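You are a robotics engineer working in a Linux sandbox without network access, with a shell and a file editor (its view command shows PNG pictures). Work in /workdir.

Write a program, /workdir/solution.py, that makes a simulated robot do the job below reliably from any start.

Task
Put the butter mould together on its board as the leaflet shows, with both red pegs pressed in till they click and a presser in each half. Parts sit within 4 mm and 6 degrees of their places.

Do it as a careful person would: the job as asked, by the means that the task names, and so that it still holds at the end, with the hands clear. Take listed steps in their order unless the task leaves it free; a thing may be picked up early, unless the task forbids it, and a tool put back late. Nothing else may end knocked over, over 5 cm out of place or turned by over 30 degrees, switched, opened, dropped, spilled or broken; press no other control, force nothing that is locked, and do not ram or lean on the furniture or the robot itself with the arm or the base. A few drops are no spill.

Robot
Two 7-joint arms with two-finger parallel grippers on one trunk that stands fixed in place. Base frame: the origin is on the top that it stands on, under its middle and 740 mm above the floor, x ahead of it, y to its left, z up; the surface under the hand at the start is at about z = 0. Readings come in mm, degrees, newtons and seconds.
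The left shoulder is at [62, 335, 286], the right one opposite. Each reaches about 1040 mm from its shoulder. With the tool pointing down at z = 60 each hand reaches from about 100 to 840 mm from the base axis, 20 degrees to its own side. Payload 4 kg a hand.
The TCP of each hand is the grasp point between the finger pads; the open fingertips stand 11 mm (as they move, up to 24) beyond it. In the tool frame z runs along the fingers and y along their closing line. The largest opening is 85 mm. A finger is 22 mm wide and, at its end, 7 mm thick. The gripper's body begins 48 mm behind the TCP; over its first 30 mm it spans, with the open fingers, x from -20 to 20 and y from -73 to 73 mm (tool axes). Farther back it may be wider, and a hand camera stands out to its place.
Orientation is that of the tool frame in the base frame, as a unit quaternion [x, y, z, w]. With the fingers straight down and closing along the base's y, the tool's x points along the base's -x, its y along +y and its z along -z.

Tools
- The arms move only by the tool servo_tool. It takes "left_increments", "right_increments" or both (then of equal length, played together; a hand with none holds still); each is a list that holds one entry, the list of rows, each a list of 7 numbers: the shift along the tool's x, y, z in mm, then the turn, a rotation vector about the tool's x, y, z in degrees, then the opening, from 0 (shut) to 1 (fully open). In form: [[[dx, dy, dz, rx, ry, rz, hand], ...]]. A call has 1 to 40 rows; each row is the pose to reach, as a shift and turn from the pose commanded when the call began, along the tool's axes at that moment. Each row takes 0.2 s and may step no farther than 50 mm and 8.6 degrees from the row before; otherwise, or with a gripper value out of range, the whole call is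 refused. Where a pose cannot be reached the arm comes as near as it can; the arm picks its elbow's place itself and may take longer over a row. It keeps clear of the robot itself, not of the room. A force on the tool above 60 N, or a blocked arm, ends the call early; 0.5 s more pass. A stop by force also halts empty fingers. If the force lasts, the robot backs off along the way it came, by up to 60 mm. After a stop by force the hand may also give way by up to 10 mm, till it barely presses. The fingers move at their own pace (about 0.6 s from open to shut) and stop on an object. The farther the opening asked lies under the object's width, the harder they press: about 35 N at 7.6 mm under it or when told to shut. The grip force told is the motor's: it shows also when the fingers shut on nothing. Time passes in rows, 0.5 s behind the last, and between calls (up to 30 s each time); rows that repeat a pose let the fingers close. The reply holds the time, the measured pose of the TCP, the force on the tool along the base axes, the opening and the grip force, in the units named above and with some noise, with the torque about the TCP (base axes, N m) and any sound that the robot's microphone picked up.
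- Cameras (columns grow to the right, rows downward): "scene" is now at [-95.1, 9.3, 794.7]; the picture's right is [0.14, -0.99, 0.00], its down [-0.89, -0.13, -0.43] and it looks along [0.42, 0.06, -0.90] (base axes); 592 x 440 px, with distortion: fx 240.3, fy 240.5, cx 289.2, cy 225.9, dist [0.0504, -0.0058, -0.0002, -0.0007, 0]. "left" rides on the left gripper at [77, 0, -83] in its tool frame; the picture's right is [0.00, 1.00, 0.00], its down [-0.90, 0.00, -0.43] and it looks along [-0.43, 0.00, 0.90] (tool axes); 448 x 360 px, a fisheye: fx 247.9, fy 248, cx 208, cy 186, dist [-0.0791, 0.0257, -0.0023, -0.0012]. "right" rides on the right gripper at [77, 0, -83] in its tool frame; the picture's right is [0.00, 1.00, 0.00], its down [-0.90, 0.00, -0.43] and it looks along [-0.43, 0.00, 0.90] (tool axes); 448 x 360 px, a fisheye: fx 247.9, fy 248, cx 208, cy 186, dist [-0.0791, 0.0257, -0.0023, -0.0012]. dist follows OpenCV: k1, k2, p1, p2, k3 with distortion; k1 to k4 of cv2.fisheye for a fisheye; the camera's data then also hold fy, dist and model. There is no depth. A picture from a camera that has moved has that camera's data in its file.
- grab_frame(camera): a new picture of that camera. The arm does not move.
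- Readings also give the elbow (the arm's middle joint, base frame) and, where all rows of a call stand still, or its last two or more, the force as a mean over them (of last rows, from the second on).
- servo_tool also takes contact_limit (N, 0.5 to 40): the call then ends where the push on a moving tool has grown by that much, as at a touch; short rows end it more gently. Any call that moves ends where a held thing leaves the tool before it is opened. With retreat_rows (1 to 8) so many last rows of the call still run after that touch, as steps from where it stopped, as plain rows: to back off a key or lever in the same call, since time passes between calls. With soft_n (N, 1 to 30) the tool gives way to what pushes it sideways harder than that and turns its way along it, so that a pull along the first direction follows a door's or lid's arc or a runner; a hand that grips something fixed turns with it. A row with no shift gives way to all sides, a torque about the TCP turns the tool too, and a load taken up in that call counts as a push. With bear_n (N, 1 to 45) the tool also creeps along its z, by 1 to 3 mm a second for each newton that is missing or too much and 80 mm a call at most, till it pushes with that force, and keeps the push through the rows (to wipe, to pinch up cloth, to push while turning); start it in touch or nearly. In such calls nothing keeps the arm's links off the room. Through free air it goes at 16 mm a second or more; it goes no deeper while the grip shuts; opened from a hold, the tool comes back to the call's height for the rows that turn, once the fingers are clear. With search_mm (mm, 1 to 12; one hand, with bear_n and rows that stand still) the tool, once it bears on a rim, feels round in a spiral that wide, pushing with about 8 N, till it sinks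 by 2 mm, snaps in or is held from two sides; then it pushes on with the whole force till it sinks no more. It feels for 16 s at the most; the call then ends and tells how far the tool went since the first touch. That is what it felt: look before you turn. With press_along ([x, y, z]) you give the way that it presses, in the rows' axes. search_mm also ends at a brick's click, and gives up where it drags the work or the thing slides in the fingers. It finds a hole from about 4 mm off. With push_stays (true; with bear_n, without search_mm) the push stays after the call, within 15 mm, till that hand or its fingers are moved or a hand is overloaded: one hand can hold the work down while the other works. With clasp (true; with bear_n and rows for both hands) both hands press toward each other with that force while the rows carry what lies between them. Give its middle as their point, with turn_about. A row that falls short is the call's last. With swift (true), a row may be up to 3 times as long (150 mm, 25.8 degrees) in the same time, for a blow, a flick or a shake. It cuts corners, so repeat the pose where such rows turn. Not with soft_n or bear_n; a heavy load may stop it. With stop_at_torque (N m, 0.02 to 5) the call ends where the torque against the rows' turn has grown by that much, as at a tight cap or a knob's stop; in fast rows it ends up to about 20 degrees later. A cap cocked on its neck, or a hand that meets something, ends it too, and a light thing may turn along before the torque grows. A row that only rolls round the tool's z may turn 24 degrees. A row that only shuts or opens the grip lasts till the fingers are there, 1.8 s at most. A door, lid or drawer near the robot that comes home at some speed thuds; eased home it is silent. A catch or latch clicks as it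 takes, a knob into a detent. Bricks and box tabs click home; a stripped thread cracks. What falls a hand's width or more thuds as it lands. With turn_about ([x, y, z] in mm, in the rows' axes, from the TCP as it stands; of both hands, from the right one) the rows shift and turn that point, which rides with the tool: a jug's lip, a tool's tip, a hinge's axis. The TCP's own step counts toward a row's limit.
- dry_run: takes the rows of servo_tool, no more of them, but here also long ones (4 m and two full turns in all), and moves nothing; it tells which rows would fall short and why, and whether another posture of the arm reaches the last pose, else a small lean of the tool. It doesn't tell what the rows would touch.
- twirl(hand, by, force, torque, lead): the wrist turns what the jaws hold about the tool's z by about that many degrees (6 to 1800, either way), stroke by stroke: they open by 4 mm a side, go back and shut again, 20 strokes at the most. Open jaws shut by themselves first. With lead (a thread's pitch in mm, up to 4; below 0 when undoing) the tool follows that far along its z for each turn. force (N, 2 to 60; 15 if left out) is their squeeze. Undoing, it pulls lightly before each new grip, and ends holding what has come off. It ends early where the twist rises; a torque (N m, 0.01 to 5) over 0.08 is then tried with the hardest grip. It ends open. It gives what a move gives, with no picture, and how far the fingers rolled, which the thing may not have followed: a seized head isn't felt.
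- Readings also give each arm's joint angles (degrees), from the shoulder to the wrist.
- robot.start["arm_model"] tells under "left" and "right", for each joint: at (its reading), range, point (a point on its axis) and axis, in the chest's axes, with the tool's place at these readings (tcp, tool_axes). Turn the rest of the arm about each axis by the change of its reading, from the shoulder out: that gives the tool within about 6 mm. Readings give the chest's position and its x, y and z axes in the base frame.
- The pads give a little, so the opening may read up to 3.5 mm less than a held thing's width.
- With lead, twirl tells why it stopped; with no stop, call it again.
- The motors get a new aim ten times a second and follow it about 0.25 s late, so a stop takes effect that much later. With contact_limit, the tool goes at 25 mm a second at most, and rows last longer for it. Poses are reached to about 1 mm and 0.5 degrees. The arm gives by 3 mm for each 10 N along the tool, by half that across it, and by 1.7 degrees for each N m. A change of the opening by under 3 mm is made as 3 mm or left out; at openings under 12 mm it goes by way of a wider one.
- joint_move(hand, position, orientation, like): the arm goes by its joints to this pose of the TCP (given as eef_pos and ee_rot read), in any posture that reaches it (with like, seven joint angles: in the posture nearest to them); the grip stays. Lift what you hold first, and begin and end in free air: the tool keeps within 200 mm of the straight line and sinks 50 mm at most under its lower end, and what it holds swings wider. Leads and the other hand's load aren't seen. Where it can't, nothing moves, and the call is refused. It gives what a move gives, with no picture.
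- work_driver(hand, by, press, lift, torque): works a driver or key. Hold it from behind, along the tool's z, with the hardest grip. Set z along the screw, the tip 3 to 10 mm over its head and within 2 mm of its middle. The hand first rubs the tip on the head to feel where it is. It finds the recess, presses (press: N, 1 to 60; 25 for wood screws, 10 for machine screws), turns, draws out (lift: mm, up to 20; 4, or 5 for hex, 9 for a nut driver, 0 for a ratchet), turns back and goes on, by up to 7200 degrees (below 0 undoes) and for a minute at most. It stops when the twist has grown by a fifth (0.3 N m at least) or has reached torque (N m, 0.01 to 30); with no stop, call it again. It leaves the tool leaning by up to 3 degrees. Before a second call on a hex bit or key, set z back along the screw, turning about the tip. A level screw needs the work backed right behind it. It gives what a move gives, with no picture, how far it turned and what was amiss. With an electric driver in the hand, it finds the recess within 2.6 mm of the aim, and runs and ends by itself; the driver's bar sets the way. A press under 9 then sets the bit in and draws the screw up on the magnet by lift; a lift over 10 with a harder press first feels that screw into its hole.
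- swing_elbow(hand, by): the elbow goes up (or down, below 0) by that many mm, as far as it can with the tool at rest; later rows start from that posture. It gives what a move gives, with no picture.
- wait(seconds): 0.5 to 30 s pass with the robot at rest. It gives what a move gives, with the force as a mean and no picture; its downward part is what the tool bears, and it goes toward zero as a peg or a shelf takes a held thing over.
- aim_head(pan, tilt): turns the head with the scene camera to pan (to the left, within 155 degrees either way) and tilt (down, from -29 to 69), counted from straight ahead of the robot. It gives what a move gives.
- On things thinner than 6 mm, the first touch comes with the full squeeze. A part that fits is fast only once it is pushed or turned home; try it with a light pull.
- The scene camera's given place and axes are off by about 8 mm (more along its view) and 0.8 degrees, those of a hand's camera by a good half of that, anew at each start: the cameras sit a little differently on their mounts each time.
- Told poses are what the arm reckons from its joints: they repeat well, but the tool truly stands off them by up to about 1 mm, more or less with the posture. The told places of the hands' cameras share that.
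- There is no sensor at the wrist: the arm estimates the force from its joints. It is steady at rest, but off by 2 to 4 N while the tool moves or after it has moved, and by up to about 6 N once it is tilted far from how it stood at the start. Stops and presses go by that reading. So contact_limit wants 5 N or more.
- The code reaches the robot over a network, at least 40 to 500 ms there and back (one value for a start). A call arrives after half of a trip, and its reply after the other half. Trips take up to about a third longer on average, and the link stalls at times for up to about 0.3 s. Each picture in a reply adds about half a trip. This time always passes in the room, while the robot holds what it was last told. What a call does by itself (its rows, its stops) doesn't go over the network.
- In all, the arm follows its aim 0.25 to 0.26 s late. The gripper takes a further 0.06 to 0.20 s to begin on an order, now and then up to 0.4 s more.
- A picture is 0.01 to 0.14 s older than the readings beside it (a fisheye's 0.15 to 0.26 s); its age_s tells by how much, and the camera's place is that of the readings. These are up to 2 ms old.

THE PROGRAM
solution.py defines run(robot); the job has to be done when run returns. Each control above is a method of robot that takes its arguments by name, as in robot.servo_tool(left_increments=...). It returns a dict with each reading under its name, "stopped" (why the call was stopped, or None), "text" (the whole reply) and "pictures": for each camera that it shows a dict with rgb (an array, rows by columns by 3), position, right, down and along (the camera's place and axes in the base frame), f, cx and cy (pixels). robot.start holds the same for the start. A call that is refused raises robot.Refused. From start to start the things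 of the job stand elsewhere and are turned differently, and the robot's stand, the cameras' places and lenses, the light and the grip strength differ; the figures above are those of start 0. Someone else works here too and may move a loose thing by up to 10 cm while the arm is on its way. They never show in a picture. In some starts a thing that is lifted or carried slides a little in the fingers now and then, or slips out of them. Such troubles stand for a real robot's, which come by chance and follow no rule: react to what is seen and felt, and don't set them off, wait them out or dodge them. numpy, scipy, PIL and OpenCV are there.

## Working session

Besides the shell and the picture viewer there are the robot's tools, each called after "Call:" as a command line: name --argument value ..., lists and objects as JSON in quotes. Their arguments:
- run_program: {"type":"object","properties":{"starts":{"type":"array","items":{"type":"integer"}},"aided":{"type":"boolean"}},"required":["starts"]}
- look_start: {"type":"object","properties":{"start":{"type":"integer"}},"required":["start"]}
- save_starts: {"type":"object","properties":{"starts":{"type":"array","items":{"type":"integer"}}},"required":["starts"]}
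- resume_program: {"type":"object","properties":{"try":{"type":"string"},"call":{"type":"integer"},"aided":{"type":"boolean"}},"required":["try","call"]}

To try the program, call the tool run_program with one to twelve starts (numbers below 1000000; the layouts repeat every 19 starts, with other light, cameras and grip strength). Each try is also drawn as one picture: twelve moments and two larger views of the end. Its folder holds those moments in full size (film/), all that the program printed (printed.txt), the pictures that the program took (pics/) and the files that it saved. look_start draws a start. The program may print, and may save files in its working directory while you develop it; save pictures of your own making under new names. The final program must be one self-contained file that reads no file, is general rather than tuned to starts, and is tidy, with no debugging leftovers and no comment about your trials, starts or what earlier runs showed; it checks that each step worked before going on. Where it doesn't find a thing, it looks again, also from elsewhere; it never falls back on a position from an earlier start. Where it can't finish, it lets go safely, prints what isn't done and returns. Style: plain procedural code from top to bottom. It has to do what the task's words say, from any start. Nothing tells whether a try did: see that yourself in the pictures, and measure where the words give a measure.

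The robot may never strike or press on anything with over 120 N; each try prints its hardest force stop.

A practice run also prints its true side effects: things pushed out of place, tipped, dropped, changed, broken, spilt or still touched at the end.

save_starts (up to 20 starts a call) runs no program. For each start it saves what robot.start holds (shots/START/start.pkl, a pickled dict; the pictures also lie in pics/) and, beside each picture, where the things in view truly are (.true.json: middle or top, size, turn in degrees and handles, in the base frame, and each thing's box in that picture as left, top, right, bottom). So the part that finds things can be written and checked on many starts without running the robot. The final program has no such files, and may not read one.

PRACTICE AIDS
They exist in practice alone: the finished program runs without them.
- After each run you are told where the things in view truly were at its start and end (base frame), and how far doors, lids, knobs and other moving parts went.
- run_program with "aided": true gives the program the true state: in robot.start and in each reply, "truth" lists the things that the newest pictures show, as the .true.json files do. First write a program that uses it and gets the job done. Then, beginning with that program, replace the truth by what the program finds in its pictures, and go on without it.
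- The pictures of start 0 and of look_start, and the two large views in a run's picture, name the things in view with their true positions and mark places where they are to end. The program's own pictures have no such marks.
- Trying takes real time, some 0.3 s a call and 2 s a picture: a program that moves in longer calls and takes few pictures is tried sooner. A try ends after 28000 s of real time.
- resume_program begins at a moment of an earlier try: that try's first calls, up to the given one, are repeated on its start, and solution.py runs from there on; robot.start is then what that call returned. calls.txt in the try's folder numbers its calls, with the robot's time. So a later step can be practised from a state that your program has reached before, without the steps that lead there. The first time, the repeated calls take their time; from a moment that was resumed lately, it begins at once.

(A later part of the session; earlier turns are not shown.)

Call:
run_program --starts '[0,1,5]' --aided true

```text
start 0: the program ran to its end; ended at 61 s after 36 calls; force stops 0; side effects: none; picture: runs/006_start0/film.png
truly, at the start (base frame, mm): mould board middle [184.0, 118.0, 14.0], turned 82.0 degrees; carved plate middle [357.0, 173.0, 8.0], turned 123.0 degrees; long side board middle [429.0, -217.0, 36.0], turned -98.0 degrees; thick end board middle [354.0, 314.0, 28.0], turned -107.0 degrees; butter presser middle [158.0, -141.0, 34.0], turned 140.0 degrees; long side board middle [481.0, -224.0, 36.0], turned -98.0 degrees; thick end board middle [175.0, 372.0, 28.0], turned 98.0 degrees; butter presser middle [460.0, -399.0, 34.0], turned 17.0 degrees; thin divider middle [378.0, -209.0, 28.0], turned -98.0 degrees;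 locking peg middle [235.0, -348.0, 50.0], turned -87.0 degrees; locking peg middle [285.0, -345.0, 50.0], turned -87.0 degrees; cream crock middle [620.0, -420.0, 59.0], turned -90.0 degrees; leaflet middle [637.0, 24.0, 133.0], turned -89.0 degrees; draining rack middle [429.0, -217.0, 10.0], turned -98.0 degrees; peg block middle [260.0, -347.0, 23.0], turned -87.0 degrees
truly, at the end (base frame, mm): mould board middle [184.0, 118.0, 14.0], turned 82.0 degrees; carved plate middle [357.0, 173.0, 8.0], turned 123.0 degrees; long side board middle [429.0, -217.0, 36.0], turned -98.0 degrees; thick end board middle [354.0, 314.0, 28.0], turned -107.0 degrees; butter presser middle [158.0, -141.0, 34.0], turned 140.0 degrees; long side board middle [481.0, -224.0, 36.0], turned -98.0 degrees; thick end board middle [175.0, 372.0, 28.0], turned 98.0 degrees; butter presser middle [460.0, -399.0, 34.0], turned 17.0 degrees; thin divider middle [378.0, -209.0, 28.0], turned -98.0 degrees; locking peg middle [235.0, -348.0, 50.0], turned -87.0 degrees; locking peg middle [285.0, -345.0, 50.0], turned -87.0 degrees; peg block middle [260.0, -347.0, 23.0], turned -87.0 degrees; butter crock middle [620.0, 420.0, 59.0], turned -90.0 degrees; cream crock middle [620.0, -420.0, 59.0], turned -90.0 degrees; draining rack middle [429.0, -217.0, 10.0], turned -98.0 degrees
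   [pic 0 scene _run_code/<module>/run]
left -35 [ 35.   5.   0. 106.  -0.  68.  90.] [ 22.3   5.5 -13.7 106.2   1.5  68.3  88.4] (np.float64(0.5127109642882113), np.float64(0.28616017401562266))
   [pic 1 left _run_code/<module>/run]
left -35 [ 35.   5.   0. 106.  -0.  68. -90.] [ 32.2   5.2  -2.7 106.4   0.2  68.4 -89.9] (np.float64(0.26968177413135186), np.float64(0.2570143519913069))
   [pic 2 left _run_code/<module>/run]
left 35 [ -35.    5.    0.  106.   -0.   68. -135.] [  -4.6    5.    33.6  107.2   -2.9   68.7 -130.8] (np.float64(0.6501872270207373), np.float64(0.01583766781674765))
   [pic 3 left _run_code/<module>/run]
left 35 [-35.   5.   0. 106.  -0.  68.  45.] [-3.440e+01  5.100e+00  6.000e-01  1.064e+02  1.000e-01  6.850e+01
  4.490e+01] (np.float64(0.353408516987417), np.float64(0.2874053358576351))
   [pic 4 left _run_code/<module>/run]
right -35 [ 35.   5.   0. 106.  -0.  68. -90.] [ 58.4   4.8  25.8 107.1  -2.2  68.5 -86.7] (np.float64(0.37770849598389505), np.float64(0.28139948118418867))
   [pic 5 right _run_code/<module>/run]
right -35 [ 35.   5.   0. 106.  -0.  68.  90.] [ 49.2   5.1  16.1 106.6  -1.6  68.7  92.3] (np.float64(0.4106258807998745), np.float64(0.16413165763488236))
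   [pic 6 right _run_code/<module>/run]
right 35 [-35.   5.   0. 106.  -0.  68. 135.] [  3.3   5.3  42.9 107.5  -4.1  68.8 141.1] (np.float64(0.9428140290412802), np.float64(0.29169143120883306))
   [pic 7 right _run_code/<module>/run]
right 35 [-35.   5.   0. 106.  -0.  68. -45.] [-29.    5.    6.7 106.5  -0.4  68.5 -44.2] (np.float64(0.29442054977466303), np.float64(0.14931677111719632))
   [pic 8 right _run_code/<module>/run]
   [pic 9 scene _run_code/<module>/run]

start 1: the program ran to its end; ended at 61 s after 35 calls; force stops 0; side effects: none; picture: runs/006_start1/film.png
truly, at the start (base frame, mm): mould board middle [303.0, 385.0, 14.0], turned 173.0 degrees; carved plate middle [470.0, 160.0, 8.0], turned 62.0 degrees; long side board middle [173.0, 147.0, 36.0], turned -129.0 degrees; thick end board middle [632.0, 444.0, 28.0], turned 14.0 degrees; butter presser middle [40.0, 213.0, 34.0], turned -169.0 degrees; long side board middle [213.0, 114.0, 36.0], turned -129.0 degrees; thick end board middle [528.0, 266.0, 28.0], turned -33.0 degrees; butter presser middle [-11.0, -157.0, 34.0], turned -53.0 degrees; thin divider middle [132.0, 179.0, 28.0], turned -129.0 degrees; locking peg middle [138.0, -52.0, 50.0], turned -149.0 degrees; locking peg middle [164.0, -95.0, 50.0], turned -149.0 degrees; leaflet middle [584.0, -32.0, 133.0], turned -140.0 degrees; draining rack middle [173.0, 147.0, 10.0], turned -129.0 degrees; peg block middle [151.0, -73.0, 23.0], turned -149.0 degrees
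truly, at the end (base frame, mm): mould board middle [303.0, 385.0, 14.0], turned 173.0 degrees; carved plate middle [470.0, 160.0, 8.0], turned 62.0 degrees; long side board middle [173.0, 147.0, 36.0], turned -129.0 degrees; thick end board middle [632.0, 444.0, 28.0], turned 14.0 degrees; butter presser middle [40.0, 213.0, 34.0], turned -169.0 degrees; long side board middle [213.0, 114.0, 36.0], turned -129.0 degrees; thick end board middle [528.0, 266.0, 28.0], turned -33.0 degrees; butter presser middle [-11.0, -157.0, 34.0], turned -53.0 degrees; thin divider middle [132.0, 179.0, 28.0], turned -129.0 degrees; locking peg middle [138.0, -52.0, 50.0], turned -149.0 degrees; locking peg middle [164.0, -95.0, 50.0], turned -149.0 degrees; peg block middle [151.0, -73.0, 23.0], turned -149.0 degrees; draining rack middle [173.0, 147.0, 10.0], turned -129.0 degrees
   [pic 0 scene _run_code/<module>/run]
left -35 [ 35.   5.   0. 106.  -0.  68. -90.] [ 30.6   5.3  -4.7 106.3   0.6  68.5 -90.7] (np.float64(0.2385846324830652), np.float64(0.21402374028701224))
   [pic 1 left _run_code/<module>/run]
left -35 [ 35.   5.   0. 106.  -0.  68.  90.] [ 30.3   5.2  -4.9 106.4   0.4  68.3  89.5] (np.float64(0.36983557597177397), np.float64(0.21402374028701224))
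   [pic 2 left _run_code/<module>/run]
left 35 [-35.   5.   0. 106.  -0.  68.  45.] [ -2.    5.1  36.5 107.1  -3.2  68.8  49.5] (np.float64(1.6841464901478225), np.float64(0.015837667816738177))
   [pic 3 left _run_code/<module>/run]
left 35 [ -35.    5.    0.  106.   -0.   68. -135.] [  12.6    6.1   53.1  107.6   -5.1   68.9 -127.7] (np.float64(0.6874253733543197), np.float64(0.24941275771750213))
   [pic 4 left _run_code/<module>/run]
right -35 [ 35.   5.   0. 106.  -0.  68.  90.] [ 43.4   5.1   9.4 106.6  -0.8  68.6  91.2] (np.float64(0.7160398651027525), np.float64(0.17153040641302286))
   [pic 5 right _run_code/<module>/run]
right -35 [ 35.   5.   0. 106.  -0.  68. -90.] [ 56.1   4.8  23.5 107.1  -2.2  68.6 -86.8] (np.float64(0.3013272398001147), np.float64(0.17885249063065595))
   [pic 6 right _run_code/<module>/run]
right -80 [ 80.   5.   0. 106.  -0.  68. -45.] [ 76.2   5.3  -4.  106.3   0.5  68.4 -45.6] (np.float64(0.6437729620203468), np.float64(0.14380011852744773))
   [pic 7 right _run_code/<module>/run]
right -80 [ 80.   5.   0. 106.  -0.  68. 135.] [ 66.1   5.5 -15.2 106.1   1.7  68.4 133.3] (np.float64(0.6993522327698103), np.float64(0.2571190936285505))
   [pic 8 right _run_code/<module>/run]
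   [pic 9 scene _run_code/<module>/run]

start 5: the program ran to its end; ended at 62 s after 33 calls; force stops 0; side effects: none; picture: runs/006_start5/film.png
truly, at the start (base frame, mm): mould board middle [252.0, -68.0, 14.0], turned -40.0 degrees; carved plate middle [485.0, -276.0, 8.0], turned 86.0 degrees; long side board middle [264.0, -345.0, 36.0], turned -53.0 degrees; thick end board middle [389.0, 234.0, 28.0], turned 5.0 degrees; butter presser middle [423.0, -571.0, 34.0], turned 37.0 degrees; long side board middle [306.0, -313.0, 36.0], turned -53.0 degrees; thick end board middle [132.0, 170.0, 28.0], turned 135.0 degrees; butter presser middle [262.0, -704.0, 34.0], turned 112.0 degrees; thin divider middle [223.0, -376.0, 28.0], turned -53.0 degrees; locking peg middle [280.0, -501.0, 50.0], turned -85.0 degrees; locking peg middle [330.0, -497.0, 50.0], turned -85.0 degrees; leaflet middle [635.0, -117.0, 133.0], turned -91.0 degrees; peg block middle [305.0, -499.0, 23.0], turned -85.0 degrees; draining rack middle [264.0, -345.0, 10.0], turned -53.0 degrees; cream crock middle [620.0, -620.0, 59.0], turned -90.0 degrees; butter crock middle [620.0, 220.0, 59.0], turned -90.0 degrees
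truly, at the end (base frame, mm): mould board middle [252.0, -68.0, 14.0], turned -40.0 degrees; carved plate middle [485.0, -276.0, 8.0], turned 86.0 degrees; long side board middle [264.0, -345.0, 36.0], turned -53.0 degrees; thick end board middle [389.0, 234.0, 28.0], turned 5.0 degrees; butter presser middle [423.0, -571.0, 34.0], turned 37.0 degrees; long side board middle [306.0, -313.0, 36.0], turned -53.0 degrees; thick end board middle [132.0, 170.0, 28.0], turned 135.0 degrees; butter presser middle [262.0, -704.0, 34.0], turned 112.0 degrees; thin divider middle [223.0, -376.0, 28.0], turned -53.0 degrees; locking peg middle [280.0, -501.0, 50.0], turned -85.0 degrees; locking peg middle [330.0, -497.0, 50.0], turned -85.0 degrees; peg block middle [305.0, -499.0, 23.0], turned -85.0 degrees; draining rack middle [264.0, -345.0, 10.0], turned -53.0 degrees; cream crock middle [620.0, -620.0, 59.0], turned -90.0 degrees
   [pic 0 scene _run_code/<module>/run]
left -35 [ 35.   5.   0. 106.  -0.  68.  90.] [ 31.8   5.1  -3.2 106.4   0.3  68.5  89.8] (np.float64(0.45060753241440493), np.float64(0.026122373650022093))
   [pic 1 left _run_code/<module>/run]
left -35 [ 35.   5.   0. 106.  -0.  68. -90.] [ 39.6   5.1   5.5 106.4  -0.7  68.7 -89. ] (np.float64(0.7620288980336652), np.float64(0.17153040641304382))
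   [pic 2 left _run_code/<module>/run]
left 35 [ -35.    5.    0.  106.   -0.   68. -135.] [   7.1    5.3   46.6  107.6   -4.2   68.6 -128.8] (np.float64(0.8055045684711457), np.float64(0.41511995577302035))
   [pic 3 left _run_code/<module>/run]
left 35 [-35.   5.   0. 106.  -0.  68.  45.] [ -8.1   4.9  29.5 107.1  -2.4  68.6  48.3] (np.float64(0.555803321392), np.float64(0.2567761629790249))
   [pic 4 left _run_code/<module>/run]
right -35 [ 35.   5.   0. 106.  -0.  68. -90.] [ 51.    4.9  17.7 106.8  -1.5  68.6 -87.9] (np.float64(0.6888388553694595), np.float64(0.17153040641302267))
   [pic 5 right _run_code/<module>/run]
right -35 [ 35.   5.   0. 106.  -0.  68.  90.] [ 36.9   5.2   2.6 106.4  -0.6  68.6  91.2] (np.float64(0.41784430328950617), np.float64(0.4779068220109107))
   [pic 6 right _run_code/<module>/run]
right 35 [-35.   5.   0. 106.  -0.  68. 135.] [ -6.6   5.   31.3 107.2  -2.7  68.7 138.8] (np.float64(0.5700244921437674), np.float64(0.16351550186784097))
   [pic 7 right _run_code/<module>/run]
right 35 [-35.   5.   0. 106.  -0.  68. -45.] [  3.1   5.4  42.2 107.3  -3.7  68.8 -39.5] (np.float64(0.4802643353850781), np.float64(0.27927523549853667))
   [pic 8 right _run_code/<module>/run]
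   [pic 9 scene _run_code/<module>/run]
```

```bash
cd /workdir && ls -la . src dev runs && wc -l src/* dev/*.py
```

```text
.:
total 72
drwxr-xr-x  8 agent agent  4096 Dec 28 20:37 .
drwxr-xr-x 22 root  root   4096 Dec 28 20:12 ..
drwxr-xr-x  2 agent agent  4096 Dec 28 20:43 dev
drwxr-xr-x  2 agent agent  4096 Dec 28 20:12 pics
drwxr-xr-x  9 agent agent  4096 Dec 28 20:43 runs
drwxr-xr-x 21 agent agent  4096 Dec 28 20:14 shots
-rw-r--r--  1 agent agent 37838 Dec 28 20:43 solution.py
drwxr-xr-x  2 agent agent  4096 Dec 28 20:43 src
drwxr-xr-x  3 agent agent  4096 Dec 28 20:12 start0

dev:
total 11180
drwxr-xr-x 2 agent agent    4096 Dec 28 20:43 .
drwxr-xr-x 8 agent agent    4096 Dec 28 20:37 ..
-rw-r--r-- 1 agent agent    1283 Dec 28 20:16 base.py
-rw-r--r-- 1 agent agent    2644 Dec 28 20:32 cal0.py
-rw-r--r-- 1 agent agent    2022 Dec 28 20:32 cam.py
-rw-r--r-- 1 agent agent    1305 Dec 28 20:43 collect.py
-rw-r--r-- 1 agent agent     865 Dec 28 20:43 dbg.py
-rw-r--r-- 1 agent agent     216 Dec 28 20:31 dump.py
-rw-r--r-- 1 agent agent     293 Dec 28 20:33 fix0.pkl
-rw-r--r-- 1 agent agent     930 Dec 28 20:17 k0.py
-rw-r--r-- 1 agent agent    2887 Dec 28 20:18 kin.py
-rw-r--r-- 1 agent agent    2162 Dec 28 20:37 lib.py
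-rw-r--r-- 1 agent agent 1612698 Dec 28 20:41 m.png
-rw-r--r-- 1 agent agent     740 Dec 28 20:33 m1.py
-rw-r--r-- 1 agent agent 1671054 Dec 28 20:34 m2.png
-rw-r--r-- 1 agent agent     919 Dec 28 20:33 m2.py
-rw-r--r-- 1 agent agent     783 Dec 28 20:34 m3.py
-rw-r--r-- 1 agent agent     450 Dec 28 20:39 m4.py
-rw-r--r-- 1 agent agent    1642 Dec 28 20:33 meas.py
-rw-r--r-- 1 agent agent     696 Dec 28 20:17 mont.py
-rw-r--r-- 1 agent agent    1013 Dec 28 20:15 ov.py
-rw-r--r-- 1 agent agent 2549193 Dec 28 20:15 ov0.png
-rw-r--r-- 1 agent agent 2472134 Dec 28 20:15 ov1.png
-rw-r--r-- 1 agent agent 2605004 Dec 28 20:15 ov2.png
-rw-r--r-- 1 agent agent  436069 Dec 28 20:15 ov3.png
-rw-r--r-- 1 agent agent    1403 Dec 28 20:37 t1.py
-rw-r--r-- 1 agent agent    2270 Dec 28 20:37 t2.py
-rw-r--r-- 1 agent agent    2093 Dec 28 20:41 t3.py
-rw-r--r-- 1 agent agent     501 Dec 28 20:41 t4.py

runs:
total 36
drwxr-xr-x 9 agent agent 4096 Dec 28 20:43 .
drwxr-xr-x 8 agent agent 4096 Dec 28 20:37 ..
drwxr-xr-x 3 agent agent 4096 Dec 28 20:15 002_start1
drwxr-xr-x 4 agent agent 4096 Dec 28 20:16 003_start0
drwxr-xr-x 5 agent agent 4096 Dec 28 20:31 004_start0
drwxr-xr-x 5 agent agent 4096 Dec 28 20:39 005_start0
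drwxr-xr-x 4 agent agent 4096 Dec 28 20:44 006_start0
drwxr-xr-x 4 agent agent 4096 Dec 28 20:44 006_start1
drwxr-xr-x 4 agent agent 4096 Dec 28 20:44 006_start5

src:
total 52
drwxr-xr-x 2 agent agent  4096 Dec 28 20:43 .
drwxr-xr-x 8 agent agent  4096 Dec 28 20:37 ..
-rw-r--r-- 1 agent agent  1742 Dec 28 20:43 a_head.py
-rw-r--r-- 1 agent agent  7879 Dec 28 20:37 b_shapes.py
-rw-r--r-- 1 agent agent  8302 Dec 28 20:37 c_vision.py
-rw-r--r-- 1 agent agent 10484 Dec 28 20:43 e_arms.py
-rw-r--r-- 1 agent agent  7261 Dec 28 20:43 f_motion.py
   64 src/a_head.py
  145 src/b_shapes.py
  162 src/c_vision.py
  207 src/e_arms.py
  157 src/f_motion.py
   28 dev/base.py
   52 dev/cal0.py
   35 dev/cam.py
   24 dev/collect.py
   17 dev/dbg.py
    4 dev/dump.py
   15 dev/k0.py
   54 dev/kin.py
   31 dev/lib.py
   16 dev/m1.py
   13 dev/m2.py
   12 dev/m3.py
    9 dev/m4.py
   26 dev/meas.py
   14 dev/mont.py
   19 dev/ov.py
   21 dev/t1.py
   37 dev/t2.py
   33 dev/t3.py
   10 dev/t4.py
 1205 total
```

```bash
cd /workdir && cat src/a_head.py src/b_shapes.py src/c_vision.py
```

```text
"""Puts the butter mould together on its board, in the leaflet's order.

Every part is found by fitting the edges of its shape to the cameras' pictures: before it is taken,
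while it is held, over its place and after it is let go. Lengths are mm, angles degrees, and a pose
is a 4 x 4 matrix in the base frame.
"""
import cv2
import numpy as np
from scipy.optimize import least_squares
from scipy.spatial import cKDTree
from scipy.spatial.transform import Rotation

HANDS = ("left", "right")
X, Y, Z = np.eye(3)
OPEN = 85.0  # the gripper's largest opening
SAFE_HEIGHT = 125.0  # over everything on the table but the leaflet


# ---------------------------------------------------------------- poses

def pose(position=(0, 0, 0), rotation=np.eye(3)):
    T = np.eye(4)
    T[:3, :3], T[:3, 3] = rotation, position
    return T


def turn(axis, degrees):
    return pose(rotation=Rotation.from_rotvec(np.asarray(axis, float) * degrees, degrees=True).as_matrix())


def flat(x, y, z=0.0, yaw=0.0):
    return pose((x, y, z)) @ turn(Z, yaw)


def inv(T):
    return pose(-T[:3, :3].T @ T[:3, 3], T[:3, :3].T)


def apply(T, points):
    return np.asarray(points, float) @ T[:3, :3].T + T[:3, 3]


def twist(T):
    """The shift and the rotation vector of a pose, as six numbers."""
    return np.r_[T[:3, 3], Rotation.from_matrix(T[:3, :3]).as_rotvec(degrees=True)]


def untwist(six):
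    return pose(six[:3]) @ turn(six[3:6], 1.0)


def gap(A, B):
    """The distance and the angle between two poses."""
    six = twist(inv(A) @ B)
    return np.linalg.norm(six[:3]), np.linalg.norm(six[3:])


def yaw_of(T):
    return np.degrees(np.arctan2(T[1, 0], T[0, 0]))


def unit(v):
    return v / (np.linalg.norm(v, axis=-1, keepdims=True) + 1e-12)


# ---------------------------------------------------------------- shapes
# An edge is (from, to, normal of one face, normal of the other, is a crease). A solid is a box
# (low corner, high corner) or an upright cylinder (x, y, radius, bottom, top).

def slab_edges(profile, half):
    """A profile in x and z (anticlockwise), drawn out along y."""
    corners = [np.array([x, 0.0, z]) for x, z in profile]
    normals = [unit(np.cross(b - a, Y)) * -1 for a, b in zip(corners, corners[1:] + corners[:1])]
    edges = []
    for i, a in enumerate(corners):
        b = corners[(i + 1) % len(corners)]
        edges.append((a - half * Y, a + half * Y, normals[i - 1], normals[i], True))
        edges += [(a + s * half * Y, b + s * half * Y, normals[i], s * Y, True) for s in (-1, 1)]
    return edges


def box_edges(length, width, bottom, top):
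    h = length / 2
    return slab_edges([(-h, bottom), (h, bottom), (h, top), (-h, top)], width / 2)


def turned_edges(profile, x=0.0, sides=24):
    """A profile in radius and z (the solid on its left), turned about an upright axis."""
    angles = np.arange(sides + 1) * 2 * np.pi / sides
    spokes = np.column_stack([np.cos(angles), np.sin(angles), 0 * angles])
    middles = unit(spokes[:-1] + spokes[1:])
    steps = np.diff(np.array(profile, float), axis=0)
    edges = []
    for k in range(sides):
        normals = [[unit(dz * middles[j] - dr * Z) for dr, dz in steps] for j in (k - 1, k)]
        ring = [[x * X + r * spokes[j] + z * Z for r, z in profile] for j in (k, k + 1)]
        for i, (dr, dz) in enumerate(steps):
            if abs(dz) > 3:
                edges.append((ring[0][i], ring[0][i + 1], normals[0][i], normals[1][i], False))
            if i and normals[1][i - 1] @ normals[1][i] < 0.95:
                edges.append((ring[0][i], ring[1][i], normals[1][i - 1], normals[1][i], True))
    return edges


def hole_edges(x, radius, z):
    return turned_edges([(radius + 1, z), (radius, z), (radius - 1, z - 1)], x, 16)


def notched(length, height, notches, depth, bevel):
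    """The profile of a board with notches (middle, width) in its lower edge, and its boxes in x and z."""
    profile, boxes, x = [(-length / 2, 0)], [(-length / 2, depth, length / 2, height)], -length / 2
    for middle, width in notches:
        a, b = middle - width / 2, middle + width / 2
        profile += [(a - bevel, 0), (a, bevel), (a, depth), (b, depth), (b, bevel), (b + bevel, 0)]
        boxes.append((x, 0, a, depth + 1))
        x = b
    boxes.append((x, 0, length / 2, depth + 1))
    return profile + [(length / 2, 0), (length / 2, height), (-length / 2, height)], boxes


def shape(edges, boxes, cylinders=(), wood=None, step=2.0):
    """Points along the edges and on the faces, with the solids that hide them."""
    rows = []
    for a, b, n1, n2, crease in edges:
        count = max(1, int(np.linalg.norm(b - a) / step))
        rows += [np.r_[a + (b - a) * (k + 0.5) / count, unit(b - a), n1, n2, crease] for k in range(count)]
    rows = np.array(rows).reshape(-1, 13)
    boxes, cylinders = np.array(boxes, float).reshape(-1, 2, 3), np.array(cylinders, float).reshape(-1, 5)
    hulls = np.concatenate([boxes, np.array([[(x - r, y - r, z0), (x + r, y + r, z1)]
                                             for x, y, r, z0, z1 in cylinders]).reshape(-1, 2, 3)])
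    low, high = hulls[:, 0].min(0), hulls[:, 1].max(0)
    return dict(points=rows[:, :3], along=rows[:, 3:6], n1=rows[:, 6:9], n2=rows[:, 9:12], crease=rows[:, 12] > 0,
                boxes=boxes, cylinders=cylinders, hulls=hulls, low=low, high=high, middle=(low + high) / 2,
                radius=np.linalg.norm(high - low) / 2, wood=wood)


def block(length, width, bottom, top, x=0.0, y=0.0):
    return (x - length / 2, y - width / 2, bottom), (x + length / 2, y + width / 2, top)


def board_shape(length, thickness, height, notches, depth, wood, notches_up=False, extra=()):
    profile, boxes = notched(length, height, notches, depth, 2.3)
    if notches_up:
        profile = [(x, height - z) for x, z in profile[::-1]]
        boxes = [(x0, height - z1, x1, height - z0) for x0, z0, x1, z1 in boxes]
    return shape(slab_edges(profile, thickness / 2) + list(extra),
                 [((x0, -thickness / 2, z0), (x1, thickness / 2, z1)) for x0, z0, x1, z1 in boxes], wood=wood)


BOARD_TOP, PLATE_TOP, WALL_TOP = 19.0, 34.0, 75.0
END_X, SIDE_Y, HALF_X, PEG_SHAFT = 75.5, 32.0, 34.75, 66.0
SLOTS = [(-SIDE_Y, 13.2), (SIDE_Y, 13.2)]
CLEATS = [block(32, 8, 18, 27, x, y) for x in (-40, 40) for y in (-43, 43)] \
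    + [block(9, 18, 18, 27, x, y) for x in (-106, 106) for y in (-SIDE_Y, SIDE_Y)]
SHAPES = {
    "board": shape(box_edges(240, 140, 0, BOARD_TOP) + hole_edges(-END_X, 4.8, BOARD_TOP)
                   + hole_edges(END_X, 4.8, BOARD_TOP), [block(240, 140, 0, BOARD_TOP)] + CLEATS,
                   wood="pine", step=3.0),
    "plate": shape(box_edges(125, 51, 0, 15), [block(125, 51, 0, 15)], wood="light"),
    "side": board_shape(200, 12, 56, [(-END_X, 23.2), (0, 11.2), (END_X, 23.2)], 28, "light", notches_up=True),
    "end": board_shape(108, 22, 56, SLOTS, 28.5, "dark", extra=hole_edges(0, 6.0, 56)),
    "divider": board_shape(108, 10, 41, SLOTS, 13.5, "dark"),
    "peg": shape(turned_edges([(0, 0), (3, 0), (4, 2), (4, PEG_SHAFT), (9, PEG_SHAFT), (9, 84), (6, 88), (0, 88)]),
                 [], [(0, 0, 4, 0, PEG_SHAFT + 1), (0, 0, 9, PEG_SHAFT, 84), (0, 0, 6.5, 83, 88)], wood="red"),
    "presser": shape(box_edges(57, 50, 0, 12)
                     + turned_edges([(7, 12), (7, 48), (12, 52), (12, 63), (7, 68), (0, 68)]),
                     [block(57, 50, 0, 12)], [(0, 0, 7, 11, 68), (0, 0, 12, 52, 63)], wood="light"),
    "rack": shape(box_edges(140, 156, 0, 8), [block(140, 156, 0, 8)]
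                  + [block(40, 6, 7, 20, 0, y + s * 9.5) for y in (-52, 0, 52) for s in (-1, 1)], wood="brown", step=3.0),
    "block": shape(box_edges(40, 90, 0, 46), [block(40, 90, 0, 46)], wood="brown"),
}


def finger_reach(width):
    """How far the fingertips stand beyond the TCP at this opening."""
    return 11.0 + 54.0 * (np.sqrt(1 - ((width / 2 - 5.1) / 57.15) ** 2) - 0.756)


def gripper_outline(width):
    """The gripper as its own camera sees it, a little too large."""
    tip, y = finger_reach(width), width / 2
    boxes = [((-34, -45, -150), (34, 45, -60))]
    for x, y0, y1, z0, z1 in ((12.5, y - 0.3, y + 9, tip - 39, tip + 1.5), (13, y + 3, y + 16, tip - 50, tip - 14),
                              (20, y + 1, y + 33, tip - 62, tip - 36), (21, min(y, 8), y + 36, -90, tip - 58)):
        boxes += [((-x, y0, z0), (x, y1, z1)), ((-x, -y1, z0), (x, -y0, z1))]
    return shape([], boxes)


def ray_entries(form, T, origin, rays, shrink=0.0):
    """How far along each ray it first enters the shape; infinite where it misses."""
    o, d = apply(inv(T), origin), rays @ T[:3, :3]
    d = np.where(np.abs(d) < 1e-9, 1e-9, d)
    first = np.full(len(d), np.inf)
    to_middle = form["middle"] - o
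    near = to_middle @ to_middle - (d @ to_middle) ** 2 < form["radius"] ** 2
    d, spans = d[near], []
    for low, high in form["boxes"]:
        a, b = (low + shrink - o) / d, (high - shrink - o) / d
        spans.append((np.minimum(a, b).max(1), np.maximum(a, b).min(1)))
    for x, y, radius, bottom, top in form["cylinders"]:
        c, flat_square = o[:2] - (x, y), (d[:, :2] ** 2).sum(1)
        middle = -(d[:, :2] @ c) / flat_square
        square = middle ** 2 - (c @ c - (radius - shrink) ** 2) / flat_square
        half = np.sign(square) * np.sqrt(np.abs(square))
        a, b = (bottom + shrink - o[2]) / d[:, 2], (top - shrink - o[2]) / d[:, 2]
        spans.append((np.maximum(middle - half, np.minimum(a, b)), np.minimum(middle + half, np.maximum(a, b))))
    first[near] = np.min([np.where((a < b) & (b > 0), a, np.inf) for a, b in spans], axis=0)
    return first


# ---------------------------------------------------------------- pictures

def make_view(picture, camera, mount=np.zeros(6), tool=None, width=85.0):
    """A picture with its camera's data; mount is how far the camera sits off its told place."""
    axes = Rotation.from_matrix(np.column_stack([picture["right"], picture["down"], picture["along"]])).as_matrix()
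    told = pose(picture["position"], axes)
    rgb = np.asarray(picture["rgb"])[..., :3]
    r, g, b = np.moveaxis(rgb.astype(np.float32), 2, 0)
    view = dict(camera=camera, told=told, T=told @ untwist(mount), rgb=rgb, tool=tool, width=width,
                focal=np.array([picture["f"], picture.get("fy", picture["f"])]),
                centre=np.array([picture["cx"], picture["cy"]]), dist=np.array(picture.get("dist", np.zeros(5))),
                fisheye=picture.get("model") == "fisheye",
                signal=np.dstack([(r + g + b) / 3, 1.6 * (r - g), 1.6 * (g - b)]),
                hiders=[] if tool is None else [(gripper_outline(width), tool)])
    return view


def lens(view, square):
    k = view["dist"]
    if view["fisheye"]:
        return 1 + square * (k[0] + square * (k[1] + square * (k[2] + square * k[3])))
    return 1 + square * (k[0] + square * k[1])


def project(view, points):
    c = (points - view["T"][:3, 3]) @ view["T"][:3, :3]
    side = np.hypot(c[..., 0], c[..., 1]) + 1e-9
    r = np.minimum(np.arctan2(side, c[..., 2]), 1.5)
    r = r if view["fisheye"] else np.tan(np.minimum(r, 1.1))
    return view["centre"] + view["focal"] * c[..., :2] * (r * lens(view, r * r) / side)[..., None]


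def rays_of(view, pixels):
    n = (pixels - view["centre"]) / view["focal"]
    bent = np.linalg.norm(n, axis=-1) + 1e-9
    r = bent
    for _ in range(6):
        r = bent / lens(view, r * r)
    r = r if view["fisheye"] else np.arctan(r)
    return np.concatenate([n * (np.sin(r) / bent)[..., None], np.cos(r)[..., None]], -1) @ view["T"][:3, :3].T


def on_level(view, pixels, z=0.0):
    rays, origin = rays_of(view, pixels), view["T"][:3, 3]
    return origin + rays * ((z - origin[2]) / np.minimum(rays[..., 2], -1e-3))[..., None]


def in_frame(view, pixels, border=4):
    height, width = view["rgb"].shape[:2]
    inside = (pixels > border).all(-1) & (pixels < (width - 1 - border, height - 1 - border)).all(-1)
    if view["fisheye"]:
        inside &= np.linalg.norm((pixels - view["centre"]) / view["focal"], axis=-1) < 0.95
    return inside


def sample(image, pixels, interpolation=cv2.INTER_LINEAR):
    """The image at these pixels, which have two leading axes."""
    return cv2.remap(image, np.ascontiguousarray(pixels, np.float32), None, interpolation,
                     borderMode=cv2.BORDER_REPLICATE)


def unhidden(view, points, solids):
    origin = view["T"][:3, 3]
    reach = np.linalg.norm(points - origin, axis=1)
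    rays = (points - origin) / reach[:, None]
    seen = in_frame(view, project(view, points))
    for form, T in solids + view["hiders"]:
        seen[seen] = ray_entries(form, T, origin, rays[seen], 0.4) > reach[seen] - 0.3
    return seen


def visible_edges(view, pieces, T, others):
    """The edge points of rigidly joined pieces (shape, pose in T) that a view shows, in T's frame."""
    eye = apply(inv(T), view["T"][:3, 3])
    points, along, outline = [], [], []
    for form, P in pieces:
        to_eye = apply(inv(P), eye) - form["points"]
        a, b = (to_eye * form["n1"]).sum(1) > 0, (to_eye * form["n2"]).sum(1) > 0
        keep = (a != b) | (a & form["crease"])
        points.append(apply(P, form["points"][keep]))
        along.append(form["along"][keep] @ P[:3, :3].T)
        outline.append((a != b)[keep])
    points, along, outline = np.vstack(points), np.vstack(along), np.concatenate(outline)
    world = apply(T, points)
    seen = unhidden(view, world, [(form, T @ P) for form, P in pieces] + others)
    points, along, outline, world = points[seen], along[seen], outline[seen], world[seen]
    pixels = project(view, world)
    tangent = project(view, world + along @ T[:3, :3].T) - pixels
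    weight = np.minimum(2 * np.linalg.norm(tangent, axis=1), 2.5) / 2.5 * np.where(outline, 1.0, 0.5)
    tangent = unit(tangent)
    normal = tangent[:, ::-1] * (1, -1)
    crowded = np.zeros(len(points), bool)
    if len(points):
        i, j = cKDTree(pixels).query_pairs(4.0, output_type="ndarray").T
        apart = np.abs(((pixels[i] - pixels[j]) * normal[i]).sum(1))
        close = (np.abs((normal[i] * normal[j]).sum(1)) > 0.95) & (apart > 0.7) & (apart < 3.0)
        crowded[i[close]] = crowded[j[close]] = True
    return dict(points=points, pixels=pixels, normal=normal, weight=weight, crowded=crowded)


def pixel_motion(view, T, points):
    """How the pixels of T's points move with a small twist in T's own frame: (point, 2, 6)."""
    moved = np.stack([points] + [apply(untwist(0.1 * six), points) for six in np.eye(6)])
    pixels = project(view, apply(T, moved))
    return np.moveaxis(pixels[1:] - pixels[0], 0, 2) / 0.1


def edge_profiles(view, pixels, normal, span):
    """The contrast across each edge point, every half pixel out to the span on both sides."""
    steps = np.arange(-span - 1, span + 1.1, 0.5)
    line = pixels[:, None] + steps[:, None] * normal[:, None]
    aside = (normal[:, ::-1] * (1, -1))[:, None]
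    colours = sum(sample(view["signal"], line + s * aside, cv2.INTER_CUBIC) for s in (-1.2, 0, 1.2)) / 3
    slope = (colours[:, 4:] - colours[:, :-4] + colours[:, 3:-1] - colours[:, 1:-3]) / 3
    return steps[2:-2], np.linalg.norm(slope, axis=2) / (colours[..., 0].mean(1, keepdims=True) + 25)


def nearest_edges(view, edges, reach):
    """For each edge point the offset to the likeliest edge in the picture, and how clear that is."""
    steps, contrast = edge_profiles(view, edges["pixels"], edges["normal"], np.ceil(2 * reach + 1))
    before, here, after = contrast[:, :-2], contrast[:, 1:-1], contrast[:, 2:]
    merit = np.where((here > before) & (here >= after), here, 0) * np.exp(-0.5 * (steps[1:-1] / reach) ** 2)
    pick = (np.arange(len(merit)), merit.argmax(1))
    before, here, after = before[pick], here[pick], after[pick]
    offset = steps[1:-1][pick[1]] + 0.25 * (before - after) / np.minimum(before + after - 2 * here, -1e-9)
    found = merit[pick] > 0
    return np.where(found, offset, 9.0), np.where(found, here ** 2 / (here ** 2 + 0.035 ** 2), 0)


def fit_pose(pieces, T, views, others, slack, prior=None, axes=np.eye(3), reaches=(3, 2, 1.5, 1, 1, 1)):
    """Moves rigid pieces till their edges lie on those of the pictures.

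    slack is how far (three shifts, three turns about the pieces' middle, along axes) the pose may lie
    off the prior. Gives the pose, the share of its visible edges that are confirmed, and their amount.
    """
    prior = T if prior is None else prior
    pivot = pose(apply(pieces[0][1], pieces[0][0]["middle"]), prior[:3, :3].T @ axes)
    pieces = [(form, inv(pivot) @ P) for form, P in pieces]
    T, prior, stiffness = T @ pivot, prior @ pivot, 1 / np.maximum(slack, 1e-3) ** 2
    confirmed = amount = 0.0
    for reach in reaches:
        rows, offsets, weights = [np.zeros((0, 6))], [[]], [[]]
        confirmed = amount = 0.0
        for view in views:
            edges = visible_edges(view, pieces, T, others)
            if len(edges["points"]) < 5:
                continue
            offset, clear = nearest_edges(view, edges, reach)
            rows.append(np.einsum("ni,nij->nj", edges["normal"], pixel_motion(view, T, edges["points"])))
            offsets.append(offset)
            weights.append(clear * edges["weight"] * np.where(edges["crowded"], 0.15, 1.0))
            confirmed += (edges["weight"] * clear * (np.abs(offset) < np.where(edges["crowded"], 2.2, 1.2))).sum()
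            amount += edges["weight"].sum()
        rows, offsets, weights = np.vstack(rows), np.concatenate(offsets), np.concatenate(weights)
        step, drift = np.zeros(6), twist(inv(prior) @ T)
        for _ in range(4):
            w = weights / (1 + ((offsets - rows @ step) / (0.6 * reach)) ** 2) ** 2
            step = np.linalg.solve((rows.T * w) @ rows + np.diag(stiffness), rows.T @ (w * offsets) - stiffness * drift)
        T = T @ untwist(step)
    return T @ inv(pivot), confirmed / max(amount, 1e-9), amount
```

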